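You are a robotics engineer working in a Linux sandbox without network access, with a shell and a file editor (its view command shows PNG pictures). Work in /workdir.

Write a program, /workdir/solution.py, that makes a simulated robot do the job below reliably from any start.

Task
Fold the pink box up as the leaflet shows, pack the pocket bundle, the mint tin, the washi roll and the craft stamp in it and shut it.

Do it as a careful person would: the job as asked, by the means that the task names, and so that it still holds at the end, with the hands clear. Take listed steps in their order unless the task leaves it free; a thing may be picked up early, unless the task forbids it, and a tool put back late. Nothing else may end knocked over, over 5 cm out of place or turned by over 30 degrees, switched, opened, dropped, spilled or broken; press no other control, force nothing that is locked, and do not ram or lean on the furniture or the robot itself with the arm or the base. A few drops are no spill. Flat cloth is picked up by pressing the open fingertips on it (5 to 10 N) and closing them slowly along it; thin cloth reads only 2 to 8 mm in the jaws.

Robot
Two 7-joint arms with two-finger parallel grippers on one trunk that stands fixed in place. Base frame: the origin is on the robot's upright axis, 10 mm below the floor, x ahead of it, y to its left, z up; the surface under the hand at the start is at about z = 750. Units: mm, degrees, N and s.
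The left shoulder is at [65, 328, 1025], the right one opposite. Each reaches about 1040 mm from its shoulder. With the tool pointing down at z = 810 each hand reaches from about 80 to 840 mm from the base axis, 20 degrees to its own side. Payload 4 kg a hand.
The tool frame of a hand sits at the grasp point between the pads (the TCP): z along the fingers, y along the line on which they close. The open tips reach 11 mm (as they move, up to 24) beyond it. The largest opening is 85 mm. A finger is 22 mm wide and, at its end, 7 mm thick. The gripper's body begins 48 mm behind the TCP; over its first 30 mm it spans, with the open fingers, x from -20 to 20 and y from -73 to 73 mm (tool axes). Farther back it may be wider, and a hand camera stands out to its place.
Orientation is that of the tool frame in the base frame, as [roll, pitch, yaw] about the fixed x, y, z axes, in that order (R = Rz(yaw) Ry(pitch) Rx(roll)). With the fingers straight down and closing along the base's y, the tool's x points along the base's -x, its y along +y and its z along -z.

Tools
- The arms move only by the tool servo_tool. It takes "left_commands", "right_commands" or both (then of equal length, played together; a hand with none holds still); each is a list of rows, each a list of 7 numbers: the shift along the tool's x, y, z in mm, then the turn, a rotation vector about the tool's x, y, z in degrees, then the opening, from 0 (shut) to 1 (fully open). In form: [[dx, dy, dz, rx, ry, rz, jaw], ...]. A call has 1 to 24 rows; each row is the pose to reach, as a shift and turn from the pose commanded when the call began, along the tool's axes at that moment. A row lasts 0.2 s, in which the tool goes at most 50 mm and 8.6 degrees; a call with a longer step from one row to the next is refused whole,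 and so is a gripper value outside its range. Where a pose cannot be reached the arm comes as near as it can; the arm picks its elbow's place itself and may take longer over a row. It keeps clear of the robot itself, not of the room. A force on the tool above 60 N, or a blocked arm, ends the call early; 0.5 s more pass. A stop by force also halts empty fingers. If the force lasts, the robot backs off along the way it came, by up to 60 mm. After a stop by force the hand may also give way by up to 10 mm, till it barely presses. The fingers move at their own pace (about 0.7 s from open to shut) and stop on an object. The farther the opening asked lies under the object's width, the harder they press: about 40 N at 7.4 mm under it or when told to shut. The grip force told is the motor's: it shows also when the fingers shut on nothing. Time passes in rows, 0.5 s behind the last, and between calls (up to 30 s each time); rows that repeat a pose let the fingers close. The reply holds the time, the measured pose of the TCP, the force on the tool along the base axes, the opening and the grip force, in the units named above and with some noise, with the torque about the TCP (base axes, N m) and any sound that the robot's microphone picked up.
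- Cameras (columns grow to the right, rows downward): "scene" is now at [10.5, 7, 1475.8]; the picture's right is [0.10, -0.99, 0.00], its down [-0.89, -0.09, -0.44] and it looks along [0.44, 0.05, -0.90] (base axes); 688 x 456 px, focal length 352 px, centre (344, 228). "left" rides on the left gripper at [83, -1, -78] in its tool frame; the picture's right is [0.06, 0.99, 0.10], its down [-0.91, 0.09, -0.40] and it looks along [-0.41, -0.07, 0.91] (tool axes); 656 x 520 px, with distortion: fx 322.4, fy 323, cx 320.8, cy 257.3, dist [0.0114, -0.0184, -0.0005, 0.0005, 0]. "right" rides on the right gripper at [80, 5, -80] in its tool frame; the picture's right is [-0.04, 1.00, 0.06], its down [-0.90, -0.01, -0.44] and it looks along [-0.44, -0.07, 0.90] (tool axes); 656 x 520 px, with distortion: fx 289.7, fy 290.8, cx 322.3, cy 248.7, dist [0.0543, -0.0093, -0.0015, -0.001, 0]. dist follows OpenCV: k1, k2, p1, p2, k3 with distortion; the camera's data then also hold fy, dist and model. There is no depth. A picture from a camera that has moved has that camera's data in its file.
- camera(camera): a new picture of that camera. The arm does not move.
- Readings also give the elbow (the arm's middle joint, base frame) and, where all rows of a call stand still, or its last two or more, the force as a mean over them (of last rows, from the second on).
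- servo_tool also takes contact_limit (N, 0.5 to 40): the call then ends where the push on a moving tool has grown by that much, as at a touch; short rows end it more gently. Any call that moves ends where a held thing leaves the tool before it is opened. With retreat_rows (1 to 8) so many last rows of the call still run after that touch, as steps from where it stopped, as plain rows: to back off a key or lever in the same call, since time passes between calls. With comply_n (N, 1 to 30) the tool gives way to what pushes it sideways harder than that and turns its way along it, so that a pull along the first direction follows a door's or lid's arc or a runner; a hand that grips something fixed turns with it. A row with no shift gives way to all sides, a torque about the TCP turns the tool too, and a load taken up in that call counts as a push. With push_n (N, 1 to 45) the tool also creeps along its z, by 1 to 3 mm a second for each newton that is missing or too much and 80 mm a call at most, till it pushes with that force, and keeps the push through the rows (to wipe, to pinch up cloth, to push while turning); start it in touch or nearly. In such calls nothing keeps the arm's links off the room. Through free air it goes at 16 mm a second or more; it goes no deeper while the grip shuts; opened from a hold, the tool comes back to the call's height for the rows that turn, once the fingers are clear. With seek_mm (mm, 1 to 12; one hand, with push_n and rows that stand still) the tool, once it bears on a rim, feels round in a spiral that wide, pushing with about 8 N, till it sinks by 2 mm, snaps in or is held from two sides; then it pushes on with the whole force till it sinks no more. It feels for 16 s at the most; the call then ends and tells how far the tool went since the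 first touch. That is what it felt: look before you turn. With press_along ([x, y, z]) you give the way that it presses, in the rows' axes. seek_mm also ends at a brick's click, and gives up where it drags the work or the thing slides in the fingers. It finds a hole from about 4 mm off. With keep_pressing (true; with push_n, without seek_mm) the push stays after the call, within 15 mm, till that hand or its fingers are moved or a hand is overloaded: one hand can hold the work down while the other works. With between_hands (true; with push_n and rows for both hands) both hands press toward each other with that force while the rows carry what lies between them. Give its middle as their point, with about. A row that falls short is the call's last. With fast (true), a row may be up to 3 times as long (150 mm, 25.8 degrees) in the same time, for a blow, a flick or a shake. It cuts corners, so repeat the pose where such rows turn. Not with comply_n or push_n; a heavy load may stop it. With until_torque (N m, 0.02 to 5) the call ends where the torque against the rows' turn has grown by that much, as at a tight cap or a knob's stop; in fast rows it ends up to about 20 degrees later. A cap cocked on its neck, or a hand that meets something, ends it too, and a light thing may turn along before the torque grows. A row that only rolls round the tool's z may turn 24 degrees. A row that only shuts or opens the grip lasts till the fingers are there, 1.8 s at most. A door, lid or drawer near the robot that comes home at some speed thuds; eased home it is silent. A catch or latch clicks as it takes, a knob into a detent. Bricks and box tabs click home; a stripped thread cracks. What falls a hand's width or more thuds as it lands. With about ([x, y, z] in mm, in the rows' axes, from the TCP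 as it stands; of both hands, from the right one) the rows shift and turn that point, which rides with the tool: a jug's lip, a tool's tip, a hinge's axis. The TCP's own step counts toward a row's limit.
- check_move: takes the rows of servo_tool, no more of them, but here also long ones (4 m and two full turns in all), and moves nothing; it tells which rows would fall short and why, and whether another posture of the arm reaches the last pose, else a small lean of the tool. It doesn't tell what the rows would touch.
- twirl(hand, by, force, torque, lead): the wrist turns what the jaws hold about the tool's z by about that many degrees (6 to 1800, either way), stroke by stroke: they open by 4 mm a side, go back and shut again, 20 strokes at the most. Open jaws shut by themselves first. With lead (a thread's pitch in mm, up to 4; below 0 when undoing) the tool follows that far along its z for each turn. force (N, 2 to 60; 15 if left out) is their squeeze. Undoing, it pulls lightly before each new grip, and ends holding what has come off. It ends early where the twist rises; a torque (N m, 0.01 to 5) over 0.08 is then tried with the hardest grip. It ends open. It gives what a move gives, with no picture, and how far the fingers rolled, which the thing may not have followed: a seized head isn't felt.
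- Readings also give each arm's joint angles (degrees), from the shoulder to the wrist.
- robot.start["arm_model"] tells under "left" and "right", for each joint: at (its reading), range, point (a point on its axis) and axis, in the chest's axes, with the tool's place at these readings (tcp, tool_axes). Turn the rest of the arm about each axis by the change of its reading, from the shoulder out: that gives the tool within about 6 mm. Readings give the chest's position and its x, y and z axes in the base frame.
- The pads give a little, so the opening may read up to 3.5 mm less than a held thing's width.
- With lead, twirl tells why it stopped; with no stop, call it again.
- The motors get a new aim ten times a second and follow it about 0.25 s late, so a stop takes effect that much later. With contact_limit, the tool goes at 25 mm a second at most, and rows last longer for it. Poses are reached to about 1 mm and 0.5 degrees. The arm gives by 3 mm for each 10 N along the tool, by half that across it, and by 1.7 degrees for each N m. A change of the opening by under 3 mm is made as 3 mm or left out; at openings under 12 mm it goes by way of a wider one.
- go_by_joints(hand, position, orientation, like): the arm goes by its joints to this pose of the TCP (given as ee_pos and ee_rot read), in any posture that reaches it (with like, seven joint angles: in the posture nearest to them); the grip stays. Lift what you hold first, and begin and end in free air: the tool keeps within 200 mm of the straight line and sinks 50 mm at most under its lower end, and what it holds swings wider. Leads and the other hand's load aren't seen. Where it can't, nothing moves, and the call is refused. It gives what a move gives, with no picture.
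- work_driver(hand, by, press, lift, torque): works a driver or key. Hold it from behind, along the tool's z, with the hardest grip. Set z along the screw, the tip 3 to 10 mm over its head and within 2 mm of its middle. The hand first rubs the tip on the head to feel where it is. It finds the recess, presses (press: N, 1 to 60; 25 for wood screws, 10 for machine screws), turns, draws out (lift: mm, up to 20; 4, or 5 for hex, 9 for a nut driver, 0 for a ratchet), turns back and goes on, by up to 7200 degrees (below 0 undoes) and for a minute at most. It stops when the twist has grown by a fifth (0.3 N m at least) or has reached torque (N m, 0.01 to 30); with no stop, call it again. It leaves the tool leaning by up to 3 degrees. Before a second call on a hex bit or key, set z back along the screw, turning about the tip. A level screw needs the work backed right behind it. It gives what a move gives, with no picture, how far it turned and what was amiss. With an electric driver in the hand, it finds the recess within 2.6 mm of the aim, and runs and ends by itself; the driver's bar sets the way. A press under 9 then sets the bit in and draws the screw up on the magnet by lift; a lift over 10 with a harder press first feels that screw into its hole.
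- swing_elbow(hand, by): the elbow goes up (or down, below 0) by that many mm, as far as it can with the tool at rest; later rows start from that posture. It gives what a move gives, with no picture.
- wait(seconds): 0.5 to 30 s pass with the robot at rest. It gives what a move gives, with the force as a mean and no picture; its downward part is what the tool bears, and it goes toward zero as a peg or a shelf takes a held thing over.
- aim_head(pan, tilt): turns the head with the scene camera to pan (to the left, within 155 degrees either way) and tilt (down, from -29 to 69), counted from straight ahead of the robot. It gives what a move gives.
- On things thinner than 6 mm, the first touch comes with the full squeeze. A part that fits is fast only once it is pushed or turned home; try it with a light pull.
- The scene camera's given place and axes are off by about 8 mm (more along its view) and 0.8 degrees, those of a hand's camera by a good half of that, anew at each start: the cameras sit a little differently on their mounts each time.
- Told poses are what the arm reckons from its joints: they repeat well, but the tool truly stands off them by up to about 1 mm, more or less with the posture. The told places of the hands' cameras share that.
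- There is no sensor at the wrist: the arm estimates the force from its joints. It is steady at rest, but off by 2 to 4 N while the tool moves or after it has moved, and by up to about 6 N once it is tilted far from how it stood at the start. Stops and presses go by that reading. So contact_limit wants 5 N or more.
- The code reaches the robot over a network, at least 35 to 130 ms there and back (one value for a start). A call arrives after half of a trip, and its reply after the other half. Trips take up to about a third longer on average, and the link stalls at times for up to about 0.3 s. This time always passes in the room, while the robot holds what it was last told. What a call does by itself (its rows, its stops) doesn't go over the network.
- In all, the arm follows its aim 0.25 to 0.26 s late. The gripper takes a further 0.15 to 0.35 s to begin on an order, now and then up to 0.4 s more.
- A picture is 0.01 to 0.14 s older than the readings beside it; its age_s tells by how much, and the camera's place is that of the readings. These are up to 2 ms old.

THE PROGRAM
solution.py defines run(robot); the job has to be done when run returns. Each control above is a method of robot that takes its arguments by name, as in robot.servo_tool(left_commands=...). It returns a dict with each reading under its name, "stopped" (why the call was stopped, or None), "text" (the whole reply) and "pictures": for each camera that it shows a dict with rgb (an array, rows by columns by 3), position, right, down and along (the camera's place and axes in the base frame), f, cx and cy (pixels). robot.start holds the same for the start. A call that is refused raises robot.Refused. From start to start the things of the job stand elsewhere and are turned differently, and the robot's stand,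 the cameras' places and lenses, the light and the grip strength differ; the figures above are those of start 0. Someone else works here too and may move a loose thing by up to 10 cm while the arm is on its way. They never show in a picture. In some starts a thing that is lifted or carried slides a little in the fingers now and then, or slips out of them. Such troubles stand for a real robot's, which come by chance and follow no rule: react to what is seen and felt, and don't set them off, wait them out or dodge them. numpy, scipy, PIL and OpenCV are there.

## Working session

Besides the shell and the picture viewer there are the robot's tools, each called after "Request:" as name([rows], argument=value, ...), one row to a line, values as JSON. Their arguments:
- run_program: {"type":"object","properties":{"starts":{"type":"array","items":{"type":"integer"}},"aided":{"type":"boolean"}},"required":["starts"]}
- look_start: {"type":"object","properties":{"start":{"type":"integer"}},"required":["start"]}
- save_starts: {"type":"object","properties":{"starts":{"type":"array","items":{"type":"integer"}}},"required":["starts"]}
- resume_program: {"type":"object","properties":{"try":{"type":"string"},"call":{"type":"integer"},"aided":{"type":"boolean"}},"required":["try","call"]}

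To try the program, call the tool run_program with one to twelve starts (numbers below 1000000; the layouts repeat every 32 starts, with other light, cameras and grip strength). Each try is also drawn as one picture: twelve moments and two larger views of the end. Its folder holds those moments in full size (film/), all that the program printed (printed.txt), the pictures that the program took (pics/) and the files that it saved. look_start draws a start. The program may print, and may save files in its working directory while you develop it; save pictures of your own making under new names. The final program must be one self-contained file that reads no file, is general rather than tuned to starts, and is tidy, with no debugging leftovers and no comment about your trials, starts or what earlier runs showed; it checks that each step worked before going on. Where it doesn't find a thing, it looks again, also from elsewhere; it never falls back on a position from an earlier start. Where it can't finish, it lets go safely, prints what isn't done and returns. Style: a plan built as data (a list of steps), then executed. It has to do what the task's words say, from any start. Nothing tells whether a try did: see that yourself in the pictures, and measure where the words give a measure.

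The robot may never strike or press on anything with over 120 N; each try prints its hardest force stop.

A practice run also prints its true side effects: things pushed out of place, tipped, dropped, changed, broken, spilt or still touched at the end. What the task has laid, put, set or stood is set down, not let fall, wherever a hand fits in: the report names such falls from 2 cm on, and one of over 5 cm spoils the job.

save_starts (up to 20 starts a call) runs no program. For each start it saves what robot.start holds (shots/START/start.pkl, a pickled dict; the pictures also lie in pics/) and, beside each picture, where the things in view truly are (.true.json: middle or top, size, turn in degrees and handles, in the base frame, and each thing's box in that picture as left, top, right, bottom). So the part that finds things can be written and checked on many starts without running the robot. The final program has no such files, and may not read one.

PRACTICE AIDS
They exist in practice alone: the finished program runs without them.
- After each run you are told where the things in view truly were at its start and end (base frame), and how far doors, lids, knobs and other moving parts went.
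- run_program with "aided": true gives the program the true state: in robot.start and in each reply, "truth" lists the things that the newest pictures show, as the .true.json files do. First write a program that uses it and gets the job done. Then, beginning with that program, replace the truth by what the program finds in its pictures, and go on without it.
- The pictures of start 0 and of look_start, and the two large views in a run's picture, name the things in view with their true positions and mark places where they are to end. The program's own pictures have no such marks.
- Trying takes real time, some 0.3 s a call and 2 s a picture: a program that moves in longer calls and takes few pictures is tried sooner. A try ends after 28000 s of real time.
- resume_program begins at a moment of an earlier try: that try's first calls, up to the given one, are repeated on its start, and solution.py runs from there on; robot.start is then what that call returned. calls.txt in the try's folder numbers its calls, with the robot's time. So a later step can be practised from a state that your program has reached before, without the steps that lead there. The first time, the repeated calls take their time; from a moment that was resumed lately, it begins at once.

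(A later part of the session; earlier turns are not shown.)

Request:
run_program(starts=[23,5,27,18,6,8], aided=true)

```text
start 23: the program ran to its end; ended at 954 s after 445 calls; force stops 0; side effects: none; picture: runs/062_start23/film.png
truly, at the start (base frame, mm): pink box middle [499.0, -379.0, 743.0], turned -162.0 degrees; pocket bundle middle [468.0, 99.0, 751.0], turned 156.0 degrees; pink box inside top [499.0, -380.0, 745.0], turned -162.0 degrees; mint tin middle [560.0, 25.0, 751.0], turned 3.0 degrees; washi roll middle [503.0, 164.0, 751.0], turned 44.0 degrees; craft stamp middle [393.0, 9.0, 752.0], turned 122.0 degrees; pink box left side middle [600.0, -347.0, 743.0], turned to -0.0 degrees (shut 90.0, open 0.0); pink box front wall middle [468.0, -282.0, 743.0], turned to -0.0 degrees (shut 90.0, open 0.0); pink box back wall middle [529.0, -475.0, 743.0], turned to -0.0 degrees (shut 90.0, open 0.0); pink box right side middle [398.0, -411.0, 743.0], turned to -0.0 degrees (shut 90.0, open 0.0); pink box wall top middle [460.0, -256.0, 743.0], turned to -0.0 degrees (shut 90.0, open 0.0); pink box left front ear middle [569.0, -249.0, 743.0], turned to -0.0 degrees (shut 90.0, open 0.0); pink box left back ear middle [630.0, -443.0, 743.0], turned to 0.0 degrees (shut 90.0, open 0.0); pink box inner wall middle [451.0, -229.0, 743.0], turned to 0.0 degrees (shut 90.0, open 0.0); pink box right front ear middle [367.0, -313.0, 743.0], turned to -0.0 degrees (shut 90.0, open 0.0); pink box right back ear middle [428.0, -507.0, 743.0], turned to 0.0 degrees (shut 90.0, open 0.0)
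truly, at the end (base frame, mm): pink box middle [447.0, -142.0, 743.0], turned -179.0 degrees; pink box inside top [447.0, -143.0, 745.0], turned -179.0 degrees; pink box wall top middle [446.0, -68.0, 792.0], turned to 91.2 degrees (shut 90.0, open 0.0); pink box front wall middle [446.0, -65.0, 768.0], turned to 89.4 degrees (shut 90.0, open 0.0); pink box lid flap middle [446.0, -77.0, 773.0], turned to 87.2 degrees (shut 90.0, open 0.0); pink box inner wall middle [446.0, -72.0, 768.0], turned to 88.0 degrees (shut 90.0, open 0.0); pink box back wall middle [448.0, -219.0, 768.0], turned to 87.4 degrees (shut 90.0, open 0.0); pink box lid middle [447.0, -149.0, 792.0], turned to 92.4 degrees (shut 90.0, open 0.0); pink box right lid wing middle [372.0, -147.0, 774.0], turned to 95.0 degrees (shut 90.0, open 0.0); pink box right side middle [366.0, -143.0, 768.0], turned to 89.7 degrees (shut 90.0, open 0.0); pink box left lid wing middle [524.0, -145.0, 774.0], turned to 90.0 degrees (shut 90.0, open 0.0); pink box left side middle [529.0, -141.0, 768.0], turned to 89.7 degrees (shut 90.0, open 0.0); leaflet middle [821.0, -221.0, 874.0], turned -105.0 degrees
truly, parts that move: pink box left side turns from 90 (shut) to 0 (open) degrees: -0 at the start, -0 to 143.9 on the way, 89.7 at the end; pink box front wall turns from 90 (shut) to 0 (open) degrees: -0 at the start, -0.1 to 92.1 on the way, 89.4 at the end; pink box back wall turns from 90 (shut) to 0 (open) degrees: -0 at the start, -0.1 to 90.5 on the way, 87.4 at the end; pink box right side turns from 90 (shut) to 0 (open) degrees: -0 at the start, -0 to 143.6 on the way, 89.7 at the end; pink box wall top turns from 90 (shut) to 0 (open) degrees: -0 at the start, -0 to 94.3 on the way, 91.2 at the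 end; pink box left front ear turns from 90 (shut) to 0 (open) degrees: -0 at the start, -21.6 to 157.9 on the way, 89.6 at the end; pink box left back ear turns from 90 (shut) to 0 (open) degrees: 0 at the start, -21.6 to 160.1 on the way, 89.5 at the end; pink box inner wall turns from 90 (shut) to 0 (open) degrees: 0 at the start, 0 to 122.2 on the way, 88 at the end

start 5: the program ran to its end; ended at 939 s after 456 calls; force stops 0; side effects: none; picture: runs/062_start5/film.png
truly, at the start (base frame, mm): pink box middle [615.0, -256.0, 733.0], turned -145.0 degrees; pocket bundle middle [473.0, 251.0, 741.0], turned -123.0 degrees; pink box inside top [616.0, -257.0, 735.0], turned -145.0 degrees; mint tin middle [600.0, 157.0, 741.0], turned 5.0 degrees; washi roll middle [621.0, 269.0, 741.0], turned 7.0 degrees; craft stamp middle [513.0, 135.0, 742.0], turned 91.0 degrees; pink box right front ear middle [469.0, -234.0, 733.0], turned to -0.0 degrees (shut 90.0, open 0.0); pink box inner wall middle [524.0, -128.0, 733.0], turned to 0.0 degrees (shut 90.0, open 0.0); pink box wall top middle [540.0, -151.0, 733.0], turned to -0.0 degrees (shut 90.0, open 0.0); pink box front wall middle [556.0, -173.0, 733.0], turned to -0.0 degrees (shut 90.0, open 0.0); pink box right side middle [528.0, -317.0, 733.0], turned to -0.0 degrees (shut 90.0, open 0.0); pink box left front ear middle [642.0, -111.0, 733.0], turned to -0.0 degrees (shut 90.0, open 0.0); pink box left side middle [701.0, -194.0, 733.0], turned to -0.0 degrees (shut 90.0, open 0.0); pink box right back ear middle [587.0, -399.0, 733.0], turned to 0.0 degrees (shut 90.0, open 0.0)
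truly, at the end (base frame, mm): pink box middle [536.0, -13.0, 733.0], turned -174.0 degrees; pink box inside top [536.0, -14.0, 735.0], turned -174.0 degrees; pink box wall top middle [529.0, 60.0, 782.0], turned to 89.9 degrees (shut 90.0, open 0.0); pink box front wall middle [528.0, 64.0, 758.0], turned to 89.4 degrees (shut 90.0, open 0.0); pink box lid flap middle [530.0, 52.0, 762.0], turned to 87.0 degrees (shut 90.0, open 0.0); pink box inner wall middle [529.0, 57.0, 758.0], turned to 89.2 degrees (shut 90.0, open 0.0); pink box back wall middle [544.0, -90.0, 758.0], turned to 87.4 degrees (shut 90.0, open 0.0); pink box left back ear middle [597.0, -80.0, 758.0], turned to 89.4 degrees (shut 90.0, open 0.0); pink box lid middle [537.0, -20.0, 782.0], turned to 92.6 degrees (shut 90.0, open 0.0); pink box right lid wing middle [460.0, -24.0, 764.0], turned to 90.3 degrees (shut 90.0, open 0.0); pink box right side middle [455.0, -21.0, 758.0], turned to 89.7 degrees (shut 90.0, open 0.0); pink box left lid wing middle [611.0, -9.0, 764.0], turned to 96.5 degrees (shut 90.0, open 0.0); pink box left side middle [617.0, -5.0, 758.0], turned to 89.7 degrees (shut 90.0, open 0.0); leaflet middle [904.0, -118.0, 864.0], turned -81.0 degrees
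truly, parts that move: pink box right front ear turns from 90 (shut) to 0 (open) degrees: -0 at the start, -25.3 to 158.7 on the way, 89.6 at the end; pink box inner wall turns from 90 (shut) to 0 (open) degrees: 0 at the start, 0 to 122.6 on the way, 89.2 at the end; pink box wall top turns from 90 (shut) to 0 (open) degrees: -0 at the start, -0.1 to 94 on the way, 89.9 at the end; pink box front wall turns from 90 (shut) to 0 (open) degrees: -0 at the start, -0.1 to 92.3 on the way, 89.4 at the end; pink box right side turns from 90 (shut) to 0 (open) degrees: -0 at the start, -0 to 145.2 on the way, 89.7 at the end; pink box left front ear turns from 90 (shut) to 0 (open) degrees: -0 at the start, -21.2 to 159 on the way, 89.6 at the end; pink box left side turns from 90 (shut) to 0 (open) degrees: -0 at the start, -0 to 143.7 on the way, 89.7 at the end; pink box right back ear turns from 90 (shut) to 0 (open) degrees: 0 at the start, -25.2 to 161.3 on the way, 89.5 at the end

start 27: the program ran to its end; ended at 917 s after 449 calls; force stops 0; side effects: none; picture: runs/062_start27/film.png
truly, at the start (base frame, mm): pink box middle [509.0, -174.0, 745.0], turned -177.0 degrees; pocket bundle middle [471.0, 60.0, 752.0], turned -129.0 degrees; pink box inside top [509.0, -176.0, 746.0], turned -177.0 degrees; mint tin middle [594.0, 47.0, 753.0], turned 1.0 degrees; washi roll middle [515.0, 181.0, 752.0], turned 10.0 degrees; craft stamp middle [573.0, 133.0, 753.0], turned 42.0 degrees; pink box back wall middle [514.0, -276.0, 745.0], turned to -0.0 degrees (shut 90.0, open 0.0); pink box right back ear middle [408.0, -280.0, 745.0], turned to 0.0 degrees (shut 90.0, open 0.0); pink box right side middle [403.0, -180.0, 745.0],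 turned to -0.0 degrees (shut 90.0, open 0.0); pink box left back ear middle [619.0, -270.0, 745.0], turned to 0.0 degrees (shut 90.0, open 0.0); pink box lid middle [518.0, -371.0, 745.0], turned to 0.0 degrees (shut 90.0, open 0.0); pink box left side middle [615.0, -169.0, 745.0], turned to -0.0 degrees (shut 90.0, open 0.0); pink box right lid wing middle [423.0, -379.0, 745.0], turned to 0.0 degrees (shut 90.0, open 0.0); pink box front wall middle [504.0, -73.0, 745.0], turned to -0.0 degrees (shut 90.0, open 0.0); pink box right front ear middle [398.0, -77.0, 745.0], turned to -0.0 degrees (shut 90.0, open 0.0); pink box left lid wing middle [614.0, -370.0, 745.0], turned to 0.0 degrees (shut 90.0, open 0.0)
truly, at the end (base frame, mm): pink box middle [446.0, -99.0, 745.0], turned 174.0 degrees; pink box inside top [446.0, -101.0, 746.0], turned 174.0 degrees; pink box wall top middle [453.0, -26.0, 794.0], turned to 90.1 degrees (shut 90.0, open 0.0); pink box front wall middle [454.0, -23.0, 769.0], turned to 89.4 degrees (shut 90.0, open 0.0); pink box lid flap middle [453.0, -34.0, 774.0], turned to 87.3 degrees (shut 90.0, open 0.0); pink box inner wall middle [453.0, -30.0, 770.0], turned to 89.1 degrees (shut 90.0, open 0.0); pink box back wall middle [438.0, -176.0, 769.0], turned to 87.4 degrees (shut 90.0, open 0.0); pink box lid middle [445.0, -106.0, 794.0], turned to 92.3 degrees (shut 90.0, open 0.0); pink box right lid wing middle [371.0, -95.0, 775.0], turned to 96.2 degrees (shut 90.0, open 0.0); pink box right side middle [365.0, -91.0, 769.0], turned to 89.7 degrees (shut 90.0, open 0.0); pink box left lid wing middle [522.0, -111.0, 775.0], turned to 89.8 degrees (shut 90.0, open 0.0); pink box left side middle [527.0, -108.0, 769.0],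 turned to 89.7 degrees (shut 90.0, open 0.0); leaflet middle [778.0, -255.0, 876.0], turned -85.0 degrees
truly, parts that move: pink box back wall turns from 90 (shut) to 0 (open) degrees: -0 at the start, -0.1 to 90.5 on the way, 87.4 at the end; pink box right back ear turns from 90 (shut) to 0 (open) degrees: 0 at the start, -21.1 to 157.8 on the way, 89.4 at the end; pink box right side turns from 90 (shut) to 0 (open) degrees: -0 at the start, -0 to 143.7 on the way, 89.7 at the end; pink box left back ear turns from 90 (shut) to 0 (open) degrees: 0 at the start, -22.5 to 159.4 on the way, 89.5 at the end; pink box lid turns from 90 (shut) to 0 (open) degrees: 0 at the start, -0.1 to 92.4 on the way, 92.3 at the end; pink box left side turns from 90 (shut) to 0 (open) degrees: -0 at the start, -0 to 144.2 on the way, 89.7 at the end; pink box right lid wing turns from 90 (shut) to 0 (open) degrees: 0 at the start, 0 to 166.5 on the way, 96.2 at the end; pink box front wall turns from 90 (shut) to 0 (open) degrees: -0 at the start, -0 to 93 on the way, 89.4 at the end

start 18: the program ran to its end; ended at 904 s after 455 calls; force stops 0; side effects: none; picture: runs/062_start18/film.png
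truly, at the start (base frame, mm): pink box middle [416.0, -175.0, 748.0], turned 136.0 degrees; pocket bundle middle [453.0, 220.0, 756.0], turned 31.0 degrees; pink box inside top [414.0, -177.0, 749.0], turned 136.0 degrees; mint tin middle [403.0, 104.0, 757.0], turned -10.0 degrees; washi roll middle [539.0, 145.0, 756.0], turned 4.0 degrees; craft stamp middle [533.0, 240.0, 756.0], turned 89.0 degrees; pink box left back ear middle [421.0, -322.0, 748.0], turned to 0.0 degrees (shut 90.0, open 0.0); pink box left side middle [492.0, -250.0, 748.0], turned to -0.0 degrees (shut 90.0, open 0.0); leaflet middle [698.0, -199.0, 879.0], turned -95.0 degrees; pink box left lid wing middle [344.0, -386.0, 748.0], turned to 0.0 degrees (shut 90.0, open 0.0); pink box left front ear middle [563.0, -176.0, 748.0], turned to -0.0 degrees (shut 90.0, open 0.0); pink box back wall middle [345.0, -248.0, 748.0], turned to -0.0 degrees (shut 90.0, open 0.0); pink box lid middle [278.0, -316.0, 748.0], turned to -0.0 degrees (shut 90.0, open 0.0); pink box front wall middle [486.0, -103.0, 748.0], turned to -0.0 degrees (shut 90.0, open 0.0); pink box wall top middle [506.0, -83.0, 748.0], turned to -0.0 degrees (shut 90.0, open 0.0); pink box inner wall middle [525.0, -63.0, 748.0], turned to 0.0 degrees (shut 90.0, open 0.0)
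truly, at the end (base frame, mm): pink box middle [395.0, -52.0, 748.0], turned 173.0 degrees; pink box inside top [395.0, -54.0, 749.0], turned 173.0 degrees; pink box wall top middle [404.0, 21.0, 797.0], turned to 90.7 degrees (shut 90.0, open 0.0); pink box front wall middle [404.0, 24.0, 772.0], turned to 89.4 degrees (shut 90.0, open 0.0); pink box inner wall middle [403.0, 17.0, 772.0], turned to 88.5 degrees (shut 90.0, open 0.0); pink box lid flap middle [403.0, 13.0, 775.0], turned to 86.5 degrees (shut 90.0, open 0.0); pink box back wall middle [385.0, -129.0, 772.0], turned to 87.5 degrees (shut 90.0, open 0.0); pink box left back ear middle [439.0, -132.0, 772.0], turned to 89.5 degrees (shut 90.0, open 0.0); pink box lid middle [394.0, -59.0, 796.0], turned to 93.1 degrees (shut 90.0, open 0.0); pink box right lid wing middle [320.0, -47.0, 777.0], turned to 96.0 degrees (shut 90.0, open 0.0); pink box right side middle [314.0, -42.0, 772.0], turned to 89.7 degrees (shut 90.0, open 0.0); pink box left lid wing middle [471.0, -66.0, 777.0], turned to 89.5 degrees (shut 90.0, open 0.0); pink box left side middle [476.0, -62.0, 772.0], turned to 89.7 degrees (shut 90.0, open 0.0); leaflet middle [698.0, -199.0, 879.0], turned -95.0 degrees
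truly, parts that move: pink box left back ear turns from 90 (shut) to 0 (open) degrees: 0 at the start, -23.1 to 160.7 on the way, 89.5 at the end; pink box left side turns from 90 (shut) to 0 (open) degrees: -0 at the start, -0 to 144.4 on the way, 89.7 at the end; pink box left lid wing turns from 90 (shut) to 0 (open) degrees: 0 at the start, 0 to 168.9 on the way, 89.5 at the end; pink box left front ear turns from 90 (shut) to 0 (open) degrees: -0 at the start, -23.1 to 157.1 on the way, 89.6 at the end; pink box back wall turns from 90 (shut) to 0 (open) degrees: -0 at the start, -0.1 to 90.5 on the way, 87.5 at the end; pink box lid turns from 90 (shut) to 0 (open) degrees: -0 at the start, -0.2 to 93.3 on the way, 93.1 at the end; pink box front wall turns from 90 (shut) to 0 (open) degrees: -0 at the start, -0.1 to 92.8 on the way, 89.4 at the end; pink box wall top turns from 90 (shut) to 0 (open) degrees: -0 at the start, -0 to 94.3 on the way, 90.7 at the end

start 6: the program ran to its end; ended at 907 s after 443 calls; force stops 0; side effects: none; picture: runs/062_start6/film.png
truly, at the start (base frame, mm): pink box middle [439.0, -292.0, 738.0], turned -158.0 degrees; pocket bundle middle [461.0, 177.0, 746.0], turned -142.0 degrees; pink box inside top [439.0, -294.0, 740.0], turned -158.0 degrees; mint tin middle [571.0, 196.0, 747.0], turned 1.0 degrees; washi roll middle [552.0, 74.0, 746.0], turned -32.0 degrees; craft stamp middle [395.0, 41.0, 747.0], turned -97.0 degrees; pink box left side middle [537.0, -253.0, 738.0], turned to -0.0 degrees (shut 90.0, open 0.0); pink box left front ear middle [499.0, -158.0, 738.0], turned to -0.0 degrees (shut 90.0, open 0.0); pink box front wall middle [401.0, -198.0, 738.0], turned to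 -0.0 degrees (shut 90.0, open 0.0); pink box wall top middle [391.0, -172.0, 738.0], turned to -0.0 degrees (shut 90.0, open 0.0); pink box left back ear middle [574.0, -347.0, 738.0], turned to 0.0 degrees (shut 90.0, open 0.0); pink box inner wall middle [381.0, -147.0, 738.0], turned to 0.0 degrees (shut 90.0, open 0.0); pink box back wall middle [476.0, -386.0, 738.0], turned to -0.0 degrees (shut 90.0, open 0.0); pink box right side middle [340.0, -332.0, 738.0], turned to -0.0 degrees (shut 90.0, open 0.0); pink box right front ear middle [302.0, -236.0, 738.0], turned to -0.0 degrees (shut 90.0, open 0.0); pink box right back ear middle [378.0, -425.0, 738.0], turned to 0.0 degrees (shut 90.0, open 0.0)
truly, at the end (base frame, mm): pink box middle [446.0, -110.0, 738.0], turned 173.0 degrees; pink box inside top [445.0, -112.0, 740.0], turned 173.0 degrees; pink box wall top middle [454.0, -37.0, 787.0], turned to 89.7 degrees (shut 90.0, open 0.0); pink box front wall middle [454.0, -34.0, 763.0], turned to 89.4 degrees (shut 90.0, open 0.0); pink box inner wall middle [454.0, -41.0, 763.0], turned to 89.5 degrees (shut 90.0, open 0.0); pink box lid flap middle [453.0, -45.0, 765.0], turned to 86.4 degrees (shut 90.0, open 0.0); pink box back wall middle [437.0, -187.0, 763.0], turned to 87.5 degrees (shut 90.0, open 0.0); pink box lid middle [445.0, -117.0, 786.0], turned to 93.3 degrees (shut 90.0, open 0.0); pink box right lid wing middle [370.0, -106.0, 768.0], turned to 95.5 degrees (shut 90.0, open 0.0); pink box right side middle [364.0, -101.0, 763.0], turned to 89.7 degrees (shut 90.0, open 0.0); pink box left lid wing middle [522.0, -123.0, 768.0], turned to 89.9 degrees (shut 90.0, open 0.0); pink box left side middle [527.0, -119.0, 763.0], turned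 to 89.7 degrees (shut 90.0, open 0.0); leaflet middle [791.0, -256.0, 870.0], turned -99.0 degrees
truly, parts that move: pink box left side turns from 90 (shut) to 0 (open) degrees: -0 at the start, -0 to 144.4 on the way, 89.7 at the end; pink box left front ear turns from 90 (shut) to 0 (open) degrees: -0 at the start, -23 to 157.1 on the way, 89.6 at the end; pink box front wall turns from 90 (shut) to 0 (open) degrees: -0 at the start, -0.1 to 92.8 on the way, 89.4 at the end; pink box wall top turns from 90 (shut) to 0 (open) degrees: -0 at the start, -0 to 93.9 on the way, 89.7 at the end; pink box left back ear turns from 90 (shut) to 0 (open) degrees: 0 at the start, -22.9 to 158.5 on the way, 89.5 at the end; pink box inner wall turns from 90 (shut) to 0 (open) degrees: 0 at the start, 0 to 122.5 on the way, 89.5 at the end; pink box back wall turns from 90 (shut) to 0 (open) degrees: -0 at the start, -0.1 to 90.5 on the way, 87.5 at the end; pink box right side turns from 90 (shut) to 0 (open) degrees: -0 at the start, -0 to 144.2 on the way, 89.7 at the end

start 8: the program ran to its end; ended at 895 s after 443 calls; force stops 0; side effects: none; picture: runs/062_start8/film.png
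truly, at the start (base frame, mm): pink box middle [447.0, -147.0, 734.0], turned 173.0 degrees; pocket bundle middle [380.0, 325.0, 742.0], turned -9.0 degrees; pink box inside top [447.0, -149.0, 736.0], turned 173.0 degrees; mint tin middle [473.0, 203.0, 744.0], turned 18.0 degrees; washi roll middle [471.0, 306.0, 741.0], turned 22.0 degrees; craft stamp middle [357.0, 208.0, 743.0], turned 112.0 degrees; leaflet middle [730.0, -136.0, 866.0], turned -96.0 degrees; pink box left front ear middle [564.0, -58.0, 734.0], turned to -0.0 degrees (shut 90.0, open 0.0); pink box left side middle [553.0, -159.0, 734.0], turned to -0.0 degrees (shut 90.0, open 0.0); pink box front wall middle [459.0, -47.0, 734.0], turned to -0.0 degrees (shut 90.0, open 0.0); pink box wall top middle [462.0, -19.0, 734.0], turned to -0.0 degrees (shut 90.0, open 0.0); pink box inner wall middle [465.0, 8.0, 734.0], turned to 0.0 degrees (shut 90.0, open 0.0); pink box left back ear middle [541.0, -260.0, 734.0], turned to 0.0 degrees (shut 90.0, open 0.0); pink box back wall middle [436.0, -248.0, 734.0], turned to -0.0 degrees (shut 90.0, open 0.0); pink box right front ear middle [354.0, -33.0, 734.0], turned to -0.0 degrees (shut 90.0, open 0.0); pink box right side middle [342.0, -135.0, 734.0], turned to -0.0 degrees (shut 90.0, open 0.0)
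truly, at the end (base frame, mm): pink box middle [398.0, 22.0, 734.0], turned 180.0 degrees; pink box inside top [398.0, 20.0, 736.0], turned 180.0 degrees; pink box wall top middle [398.0, 95.0, 784.0], turned to 89.6 degrees (shut 90.0, open 0.0); pink box front wall middle [398.0, 98.0, 759.0], turned to 89.4 degrees (shut 90.0, open 0.0); pink box back wall middle [397.0, -56.0, 759.0], turned to 87.5 degrees (shut 90.0, open 0.0); pink box lid flap middle [398.0, 87.0, 763.0], turned to 86.8 degrees (shut 90.0, open 0.0); pink box inner wall middle [398.0, 91.0, 759.0], turned to 89.6 degrees (shut 90.0, open 0.0); pink box lid middle [398.0, 14.0, 783.0], turned to 92.9 degrees (shut 90.0, open 0.0); pink box right lid wing middle [323.0, 18.0, 764.0], turned to 96.7 degrees (shut 90.0, open 0.0); pink box right side middle [316.0, 22.0, 759.0], turned to 89.7 degrees (shut 90.0, open 0.0); pink box left lid wing middle [475.0, 17.0, 764.0], turned to 89.8 degrees (shut 90.0, open 0.0); pink box left side middle [479.0, 21.0, 759.0], turned to 89.7 degrees (shut 90.0, open 0.0); leaflet middle [730.0, -136.0, 866.0], turned -96.0 degrees
truly, parts that move: pink box left front ear turns from 90 (shut) to 0 (open) degrees: -0 at the start, -21.4 to 158 on the way, 89.6 at the end; pink box left side turns from 90 (shut) to 0 (open) degrees: -0 at the start, -0 to 143.8 on the way, 89.7 at the end; pink box front wall turns from 90 (shut) to 0 (open) degrees: -0 at the start, -0.1 to 93.1 on the way, 89.4 at the end; pink box wall top turns from 90 (shut) to 0 (open) degrees: -0 at the start, -0.1 to 93.9 on the way, 89.6 at the end; pink box inner wall turns from 90 (shut) to 0 (open) degrees: 0 at the start, 0 to 121.8 on the way, 89.6 at the end; pink box left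 back ear turns from 90 (shut) to 0 (open) degrees: 0 at the start, -21.4 to 159.6 on the way, 89.5 at the end; pink box back wall turns from 90 (shut) to 0 (open) degrees: -0 at the start, -0.1 to 90.5 on the way, 87.5 at the end; pink box right front ear turns from 90 (shut) to 0 (open) degrees: -0 at the start, -22.7 to 160.5 on the way, 89.6 at the end
```

```bash
cd /workdir; ls runs | tail -1; dev/L -f 62 | grep -v '^12:.*held thing'
```

```text
062_start8
--- 062_start5
21:   #365 NOTE stopped in row 10 (left hand): the held thing left the tool; 
21: pack the mint tin: a move was stopped (stopped in row 10 (left hand): the held thing left the tool; the commanded pose is now the measured one)
24:   lid print 0.94 0.94 (12, 12)
25:   linger 87.4 92.6 87.0 89.9
25:   linger 87.4 92.6 87.0 89.9
25:   linger 87.4 92.6 87.0 89.9
--- 062_start6
24:   lid print 0.93 0.93 (12, 12)
25:   linger 87.5 93.3 86.4 89.7
25:   linger 87.5 93.3 86.4 89.7
25:   linger 87.5 93.3 86.4 89.7
--- 062_start8
24:   lid print 0.98 0.98 (12, 12)
25:   linger 87.5 92.9 86.8 89.6
25:   linger 87.5 92.9 86.8 89.6
25:   linger 87.5 92.9 86.8 89.6
--- 062_start18
24:   lid print 0.92 0.92 (12, 12)
25:   linger 87.5 93.1 86.5 90.7
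25:   linger 87.5 93.1 86.5 90.7
25:   linger 87.5 93.1 86.5 90.7
--- 062_start23
24:   #418 NOTE stopped in row 11 (right hand): the held thing left the tool; 
24:   lid print 0.96 0.96 (12, 12)
25:   linger 87.4 92.4 87.2 91.2
25:   linger 87.4 92.4 87.2 91.2
25:   linger 87.4 92.4 87.2 91.2
--- 062_start27
24:   #420 NOTE stopped in row 3 (right hand): the held thing left the tool; 
24:   lid print 0.97 0.97 (12, 12)
25:   linger 87.4 92.3 87.3 90.1
25:   linger 87.4 92.3 87.3 90.1
25:   linger 87.4 92.3 87.3 90.1
```

```bash
cd /workdir && ls && wc -l src/*.py && cat dev/build.py
```

```text
dev
pics
runs
shots
solution.py
src
start0
v
  137 src/1_model.py
  168 src/2_arms.py
  279 src/3_view.py
  164 src/4_table.py
  238 src/5_job.py
  331 src/6_fold.py
  137 src/7_pack.py
   43 src/8_plan.py
 1497 total
#!/usr/bin/env python3
# build.py final | [last=N] [cheat=1] [res=RUN:STEP] [tries=N] [extra=file]
import sys,glob,pickle,base64
a=dict(x.split('=') if '=' in x else (x,1) for x in sys.argv[1:])
s=''.join(open(f).read() for f in sorted(glob.glob('/workdir/src/[0-9]*.py')))
if 'final' not in a:
    st=None
    if 'res' in a:
        r,k=a['res'].split(':'); d=glob.glob('/workdir/runs/%03d_start%s'%(int(r.split('.')[0]),(r.split('.')+['*'])[1]))[0]; b=pickle.load(open(d+'/rec.pkl','rb'))['states'][int(k)]
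        st=base64.b64encode(b); print('resume',d.split('/')[-1],'call',pickle.loads(b)['n'])
    s+=open('/workdir/dev/wrap.py').read()+f"STATE={st!r}\nLAST={a.get('last')}\nCHEAT={a.get('cheat',0)}\n"+(f"TRIES={a['tries']}\n" if 'tries' in a else '')
    if 'extra' in a: s+=open(a['extra']).read()
compile(s,'s','exec'); open('/workdir/solution.py','w').write(s)
```

```bash
cd /workdir && cat src/1_model.py src/2_arms.py
```

```text
"""Folds the pink mailer box as its leaflet shows, packs the four things in it and shuts it.

One hand pins the card to the table while a fingertip of the other creases a panel past its
spring-back. A hinged model of the box is fitted to the pictures before and after every stroke.

Box frame: origin on the table under the middle of the box's floor, +Y toward the front wall
(the robot's left), +X away from the robot, Z up. Units: mm, degrees, N and s.
"""
from collections import namedtuple
from itertools import product

import cv2
import numpy as np
from scipy.optimize import least_squares
from scipy.spatial.transform import Rotation


class Failed(Exception):
    """A move or a check didn't go as it should."""


# ---------------------------------------------------------------- geometry

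X, Y, Z = np.eye(3)


def vec(*values):
    return np.array(values, float)


def sin(degrees):
    return np.sin(np.radians(degrees))


def cos(degrees):
    return np.cos(np.radians(degrees))


def norm(v):
    return np.linalg.norm(v, axis=-1)


def unit(v):
    return v / np.maximum(norm(v), 1e-9)[..., None]


def turn(rotation_vector):
    return cv2.Rodrigues(np.radians(rotation_vector))[0]


def turn_between(a, b):
    """The rotation vector from axes a to axes b, along a."""
    return np.degrees(Rotation.from_matrix(a.T @ b).as_rotvec())


def span(first, last, step):
    return np.linspace(first, last, int(np.ceil(abs(last - first) / step)) + 1)


def down(yaw=0, lean_x=0, lean_y=0):
    """Axes of a hand that points down, yawed, with its body leaning toward +X and +Y."""
    return turn(vec(-lean_y, lean_x, 0)) @ turn(yaw * Z) @ np.diag([1., -1., -1.])


# ---------------------------------------------------------------- the box

CARD = 3.0
RIM = 52.0                    # height of the folded box
SIDES = {'near': -1, 'far': 1}
Panel = namedtuple('Panel', 'parent hinge out length outline')


def cut_out_blank():
    """The panels as they lie flat. Each outline begins and ends on the panel's hinge."""
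    def mirrored(*half):
        return list(half) + [(-x, y) for x, y in reversed(half)]

    table = {
        'floor': (None, (0, 0), (0, 1), 76.5, mirrored((81.5, -76.6), (81.5, 76.5))),
        'front wall': ('floor', (0, 76.5), (0, 1), 49.1, mirrored((81.5, 76.5), (81.5, 125.6))),
        'wall top': ('front wall', (0, 125.6), (0, 1), 6.8, mirrored((78, 125.6), (78, 132.4))),
        'inner wall': ('wall top', (0, 132.4), (0, 1), 47, mirrored((78, 132.4), (76.2, 178.8))),
        'back wall': ('floor', (0, -76.6), (0, -1), 49.1, mirrored((81.5, -76.6), (81.5, -125.7))),
        'lid': ('back wall', (0, -125.7), (0, -1), 143.3, mirrored((77.2, -125.7), (77.2, -269))),
        'flap': ('lid', (0, -269), (0, -1), 41, mirrored((72, -269), (61, -310))),
    }
    for side, s in SIDES.items():
        def on_side(*points):
            return [(s * x, y) for x, y in points]

        table[side + ' side'] = ('floor', (s * 81.5, 0), (s, 0), 49,
                                 on_side((81.5, -73.3), (130.5, -73.3), (130.5, 73.3), (81.5, 73.3)))
        table[side + ' front ear'] = (side + ' side', (s * 106, 73.3), (0, 1), 58.7,
                                      on_side((84, 73.3), (84, 132.6), (118.5, 132.6), (128.6, 112), (128.6, 73.3)))
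        table[side + ' back ear'] = (side + ' side', (s * 106, -73.3), (0, -1), 55.7,
                                     on_side((84, -73.3), (84, -129.7), (118.7, -129.7), (128.6, -110), (128.6, -73.3)))
        table[side + ' wing'] = ('lid', (s * 77.2, -200), (s, 0), 41,
                                 on_side((77.2, -131), (91, -136.5), (101.5, -146.5), (110, -160), (118.2, -180),
                                         (118.2, -248), (77.2, -263)))
    return {name: Panel(parent, vec(*hinge, CARD / 2), vec(*out, 0), length, np.array(outline, float))
            for name, (parent, hinge, out, length, outline) in table.items()}


PANELS = cut_out_blank()


class Box:
    """Where the box lies and how far each of its panels is folded."""

    def __init__(self, origin=(0, 0, 0), yaw=0.0, angles=None):
        self.origin = vec(*origin)
        self.yaw = yaw
        self.angles = {**dict.fromkeys(PANELS, 0.0), **(angles or {})}

    @property
    def axes(self):
        return turn(self.yaw * Z)

    def to_base(self, points):
        return self.origin + np.asarray(points, float) @ self.axes.T

    def from_base(self, points):
        return (np.asarray(points, float) - self.origin) @ self.axes

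    def folded(self, angles):
        return Box(self.origin, self.yaw, {**self.angles, **angles})

    def frames(self):
        """For each panel, the axes and the shift that take the flat blank's points to the base frame."""
        frames = {}
        for name, panel in PANELS.items():
            axes, shift = frames[panel.parent] if panel.parent else (self.axes, self.origin)
            fold = turn(vec(panel.out[1], -panel.out[0], 0) * self.angles[name])
            frames[name] = axes @ fold, shift + axes @ (panel.hinge - fold @ panel.hinge)
        return frames


# ---------------------------------------------------------------- the arms

HANDS = {'left': 1, 'right': -1}
OTHER = {'left': 'right', 'right': 'left'}
WIDEST = 85.0
FINGER = 11.0                 # half the width of a fingertip
HAND_LENGTH = 310.0           # from the wrist to the shut fingertips
ELBOW_UP = [0, 20, 0, 90, 0, 70, 0]

# A waypoint in the box frame: the middle between the fingertips, the hand's axes, the opening,
# the force to bear there, the longest row on the way and the least number of rows.
Way = namedtuple('Way', 'tip axes gap force stride rows', defaults=(None, None, None, (0, 0, 0), None, 1))


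def tip_reach(gap):
    """How far the fingertips stand beyond the TCP at this opening."""
    return np.sqrt(57.5 ** 2 - (np.clip(gap, 0, WIDEST) / 2 - 5.7) ** 2) - 33.2


class Arms:
    """Moves the fingertips along waypoints, and bears forces through the give of the arms."""

    def __init__(self, robot, box):
        self.robot = robot
        self.box = box
        self.reading = robot.start
        self.model = robot.start['arm_model']
        self.aim = {hand: (*self.pose(hand), min(self.gap(hand), WIDEST)) for hand in HANDS}
        self.shoulders = {hand: self.joints(hand)[0][1] for hand in HANDS}
        self.carrying = None          # the waypoint at which a held thing was picked up

    def pose(self, hand):
        axes = Rotation.from_euler('xyz', self.reading[hand + '_ee_rot'], degrees=True).as_matrix()
        return vec(*self.reading[hand + '_ee_pos']), axes

    def gap(self, hand):
        return self.reading[hand + '_finger_gap']

    def grips(self, hand):
        return self.reading[hand + '_finger_force'] > 8 and self.gap(hand) > 10

    def tip(self, hand):
        tcp, axes = self.pose(hand)
        return self.box.from_base(tcp + axes[:, 2] * tip_reach(self.gap(hand)))

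    def force(self, hand):
        return vec(*self.reading[hand + '_force']) @ self.box.axes

    def joints(self, hand):
        """A point on each joint's axis and that axis, in the base frame."""
        model = self.model[hand]
        axes, shift = np.array(self.reading['chest axes']).T, vec(*self.reading['chest position'])
        points, directions = [], []
        for point, axis, at, now in zip(model['point'], model['axis'], model['at'],
                                        self.reading[hand + '_joint angles']):
            point, axis = vec(*point), unit(vec(*axis))
            points.append(axes @ point + shift)
            directions.append(axes @ axis)
            bend = turn(axis * (now - at))
            shift, axes = shift + axes @ (point - bend @ point), axes @ bend
        return np.array(points), np.array(directions)

    def give(self, hand):
        """The matrix of how far the fingertips yield to a force (mm/N, base axes)."""
        points, directions = self.joints(hand)
        tcp, axes = self.pose(hand)
        along = axes[:, 2]
        jacobian = np.cross(directions, tcp + 24 * along - points).T / 1000
        in_joints = jacobian @ np.diag([1.1] * 4 + [1.5] * 3) @ jacobian.T
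        return in_joints + 0.15 * np.eye(3) + 0.16 * np.outer(along, along)

    def stretch(self, hand, tip, axes):
        """The way from the shoulder to the wrist, in the box frame, with the hand at this pose."""
        return tip - HAND_LENGTH * axes[:, 2] - self.box.from_base(self.shoulders[hand])

    def within_reach(self, hand, tip, axes):
        """These axes, leant about the fingertips where the arm would be stretched or folded too far."""
        for _ in range(3):
            arm = self.stretch(hand, tip, axes)
            excess = norm(arm) - np.clip(norm(arm), 260, 722)
            axes = turn(np.degrees(np.cross(axes[:, 2], unit(arm)) * excess / HAND_LENGTH)) @ axes
        return axes

    def rows(self, hand, ways, stride=45):
        give, frame = self.give(hand), self.box.axes
        tcp, axes, gap = self.aim[hand]
        rows = []
        for way in ways:
            way = way if isinstance(way, Way) else Way(way)
            next_tcp, next_axes = tcp, axes if way.axes is None else frame @ way.axes
            gap = gap if way.gap is None else way.gap
            if way.tip is not None:
                next_axes = frame @ self.within_reach(hand, way.tip, frame.T @ next_axes)
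                next_tcp = self.box.to_base(way.tip) - next_axes[:, 2] * tip_reach(gap) + give @ frame @ way.force
            swing = turn_between(axes, next_axes)
            count = int(np.ceil(max(way.rows, norm(next_tcp - tcp) / (way.stride or stride), norm(swing) / 8)))
            rows += [(tcp + (next_tcp - tcp) * k / count, axes @ turn(swing * k / count), gap)
                     for k in range(1, count + 1)]
            tcp, axes = next_tcp, next_axes
        return rows

    def play(self, rows, **options):
        """Plays rows for one hand or both. Tells whether they ended early at a touch."""
        while any(rows.values()):
            count = min(24, max(map(len, rows.values())))
            commands = {}
            for hand, own in rows.items():
                tcp, axes, _ = self.aim[hand]
                part = (own + (own[-1:] or [self.aim[hand]]) * count)[:count]
                commands[hand + '_commands'] = [
                    vec(*(p - tcp) @ axes, *turn_between(axes, a), gap / WIDEST).tolist() for p, a, gap in part]
                self.aim[hand] = part[-1]
            self.reading = self.robot.servo_tool(**commands, **options)
            text, stopped = self.reading['text'], self.reading['stopped']
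            if stopped and 'held thing left' in text and not self.carrying:
                # Card that slides between the jaws is no loss: both hands go on from that row.
                count = int(text.split('stopped in row ')[1].split()[0].strip(':')) - 1
                rows = {hand: rows.get(hand) or [self.aim[hand]] * (count + 1) for hand in HANDS}
                self.resync()
            elif stopped:
                self.resync()
                if 'contact_limit' in options and 'held thing left' not in text:
                    return True
                raise Failed(f'a move was stopped ({stopped})')
            elif 'short' in text:
                self.resync(rows)
                raise Failed('an arm fell short of its aim')
            rows = {hand: own[count:] for hand, own in rows.items()}
        return False

    def resync(self, hands=HANDS):
        for hand in hands:
            self.aim[hand] = *self.pose(hand), self.aim[hand][2]

    def go(self, hand, *ways, stride=45, **options):
        return self.play({hand: self.rows(hand, ways, stride)}, **options)

    def go_both(self, left, right):
        self.play({'left': self.rows('left', left), 'right': self.rows('right', right)})

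    def way_up(self, hand, height):
        """Takes the load off the hand, then rises straight to this height."""
        tip = self.tip(hand)
        return [Way(tip, stride=8), Way(vec(tip[0], tip[1], max(height, tip[2])))]

    def rise(self, hand, height=90):
        self.go(hand, *self.way_up(hand, height))

    def hop(self, hand, tip, axes=down(), height=90, gap=0):
        """Up, across at this height, and down to the place."""
        height = max(height, tip[2])
        self.go(hand, *self.way_up(hand, height), Way((tip[0], tip[1], height), axes, gap), Way(tip, stride=30))

    def press(self, hand, force, seconds):
        """Bears a force on what is under the fingertips, and follows as that gives way."""
        for _ in range(seconds):
            self.go(hand, Way(self.tip(hand), force=force, rows=3))

    def wait(self, seconds):
        self.reading = self.robot.wait(seconds=seconds)

    def unwind(self, hand, position):
        """Brings the arm to its elbow-up posture, with the fingers down and the camera ahead."""
        self.reading = self.robot.go_by_joints(hand=hand, position=list(position), orientation=[180, 0, 0],
                                               like=ELBOW_UP)
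        self.resync([hand])
```

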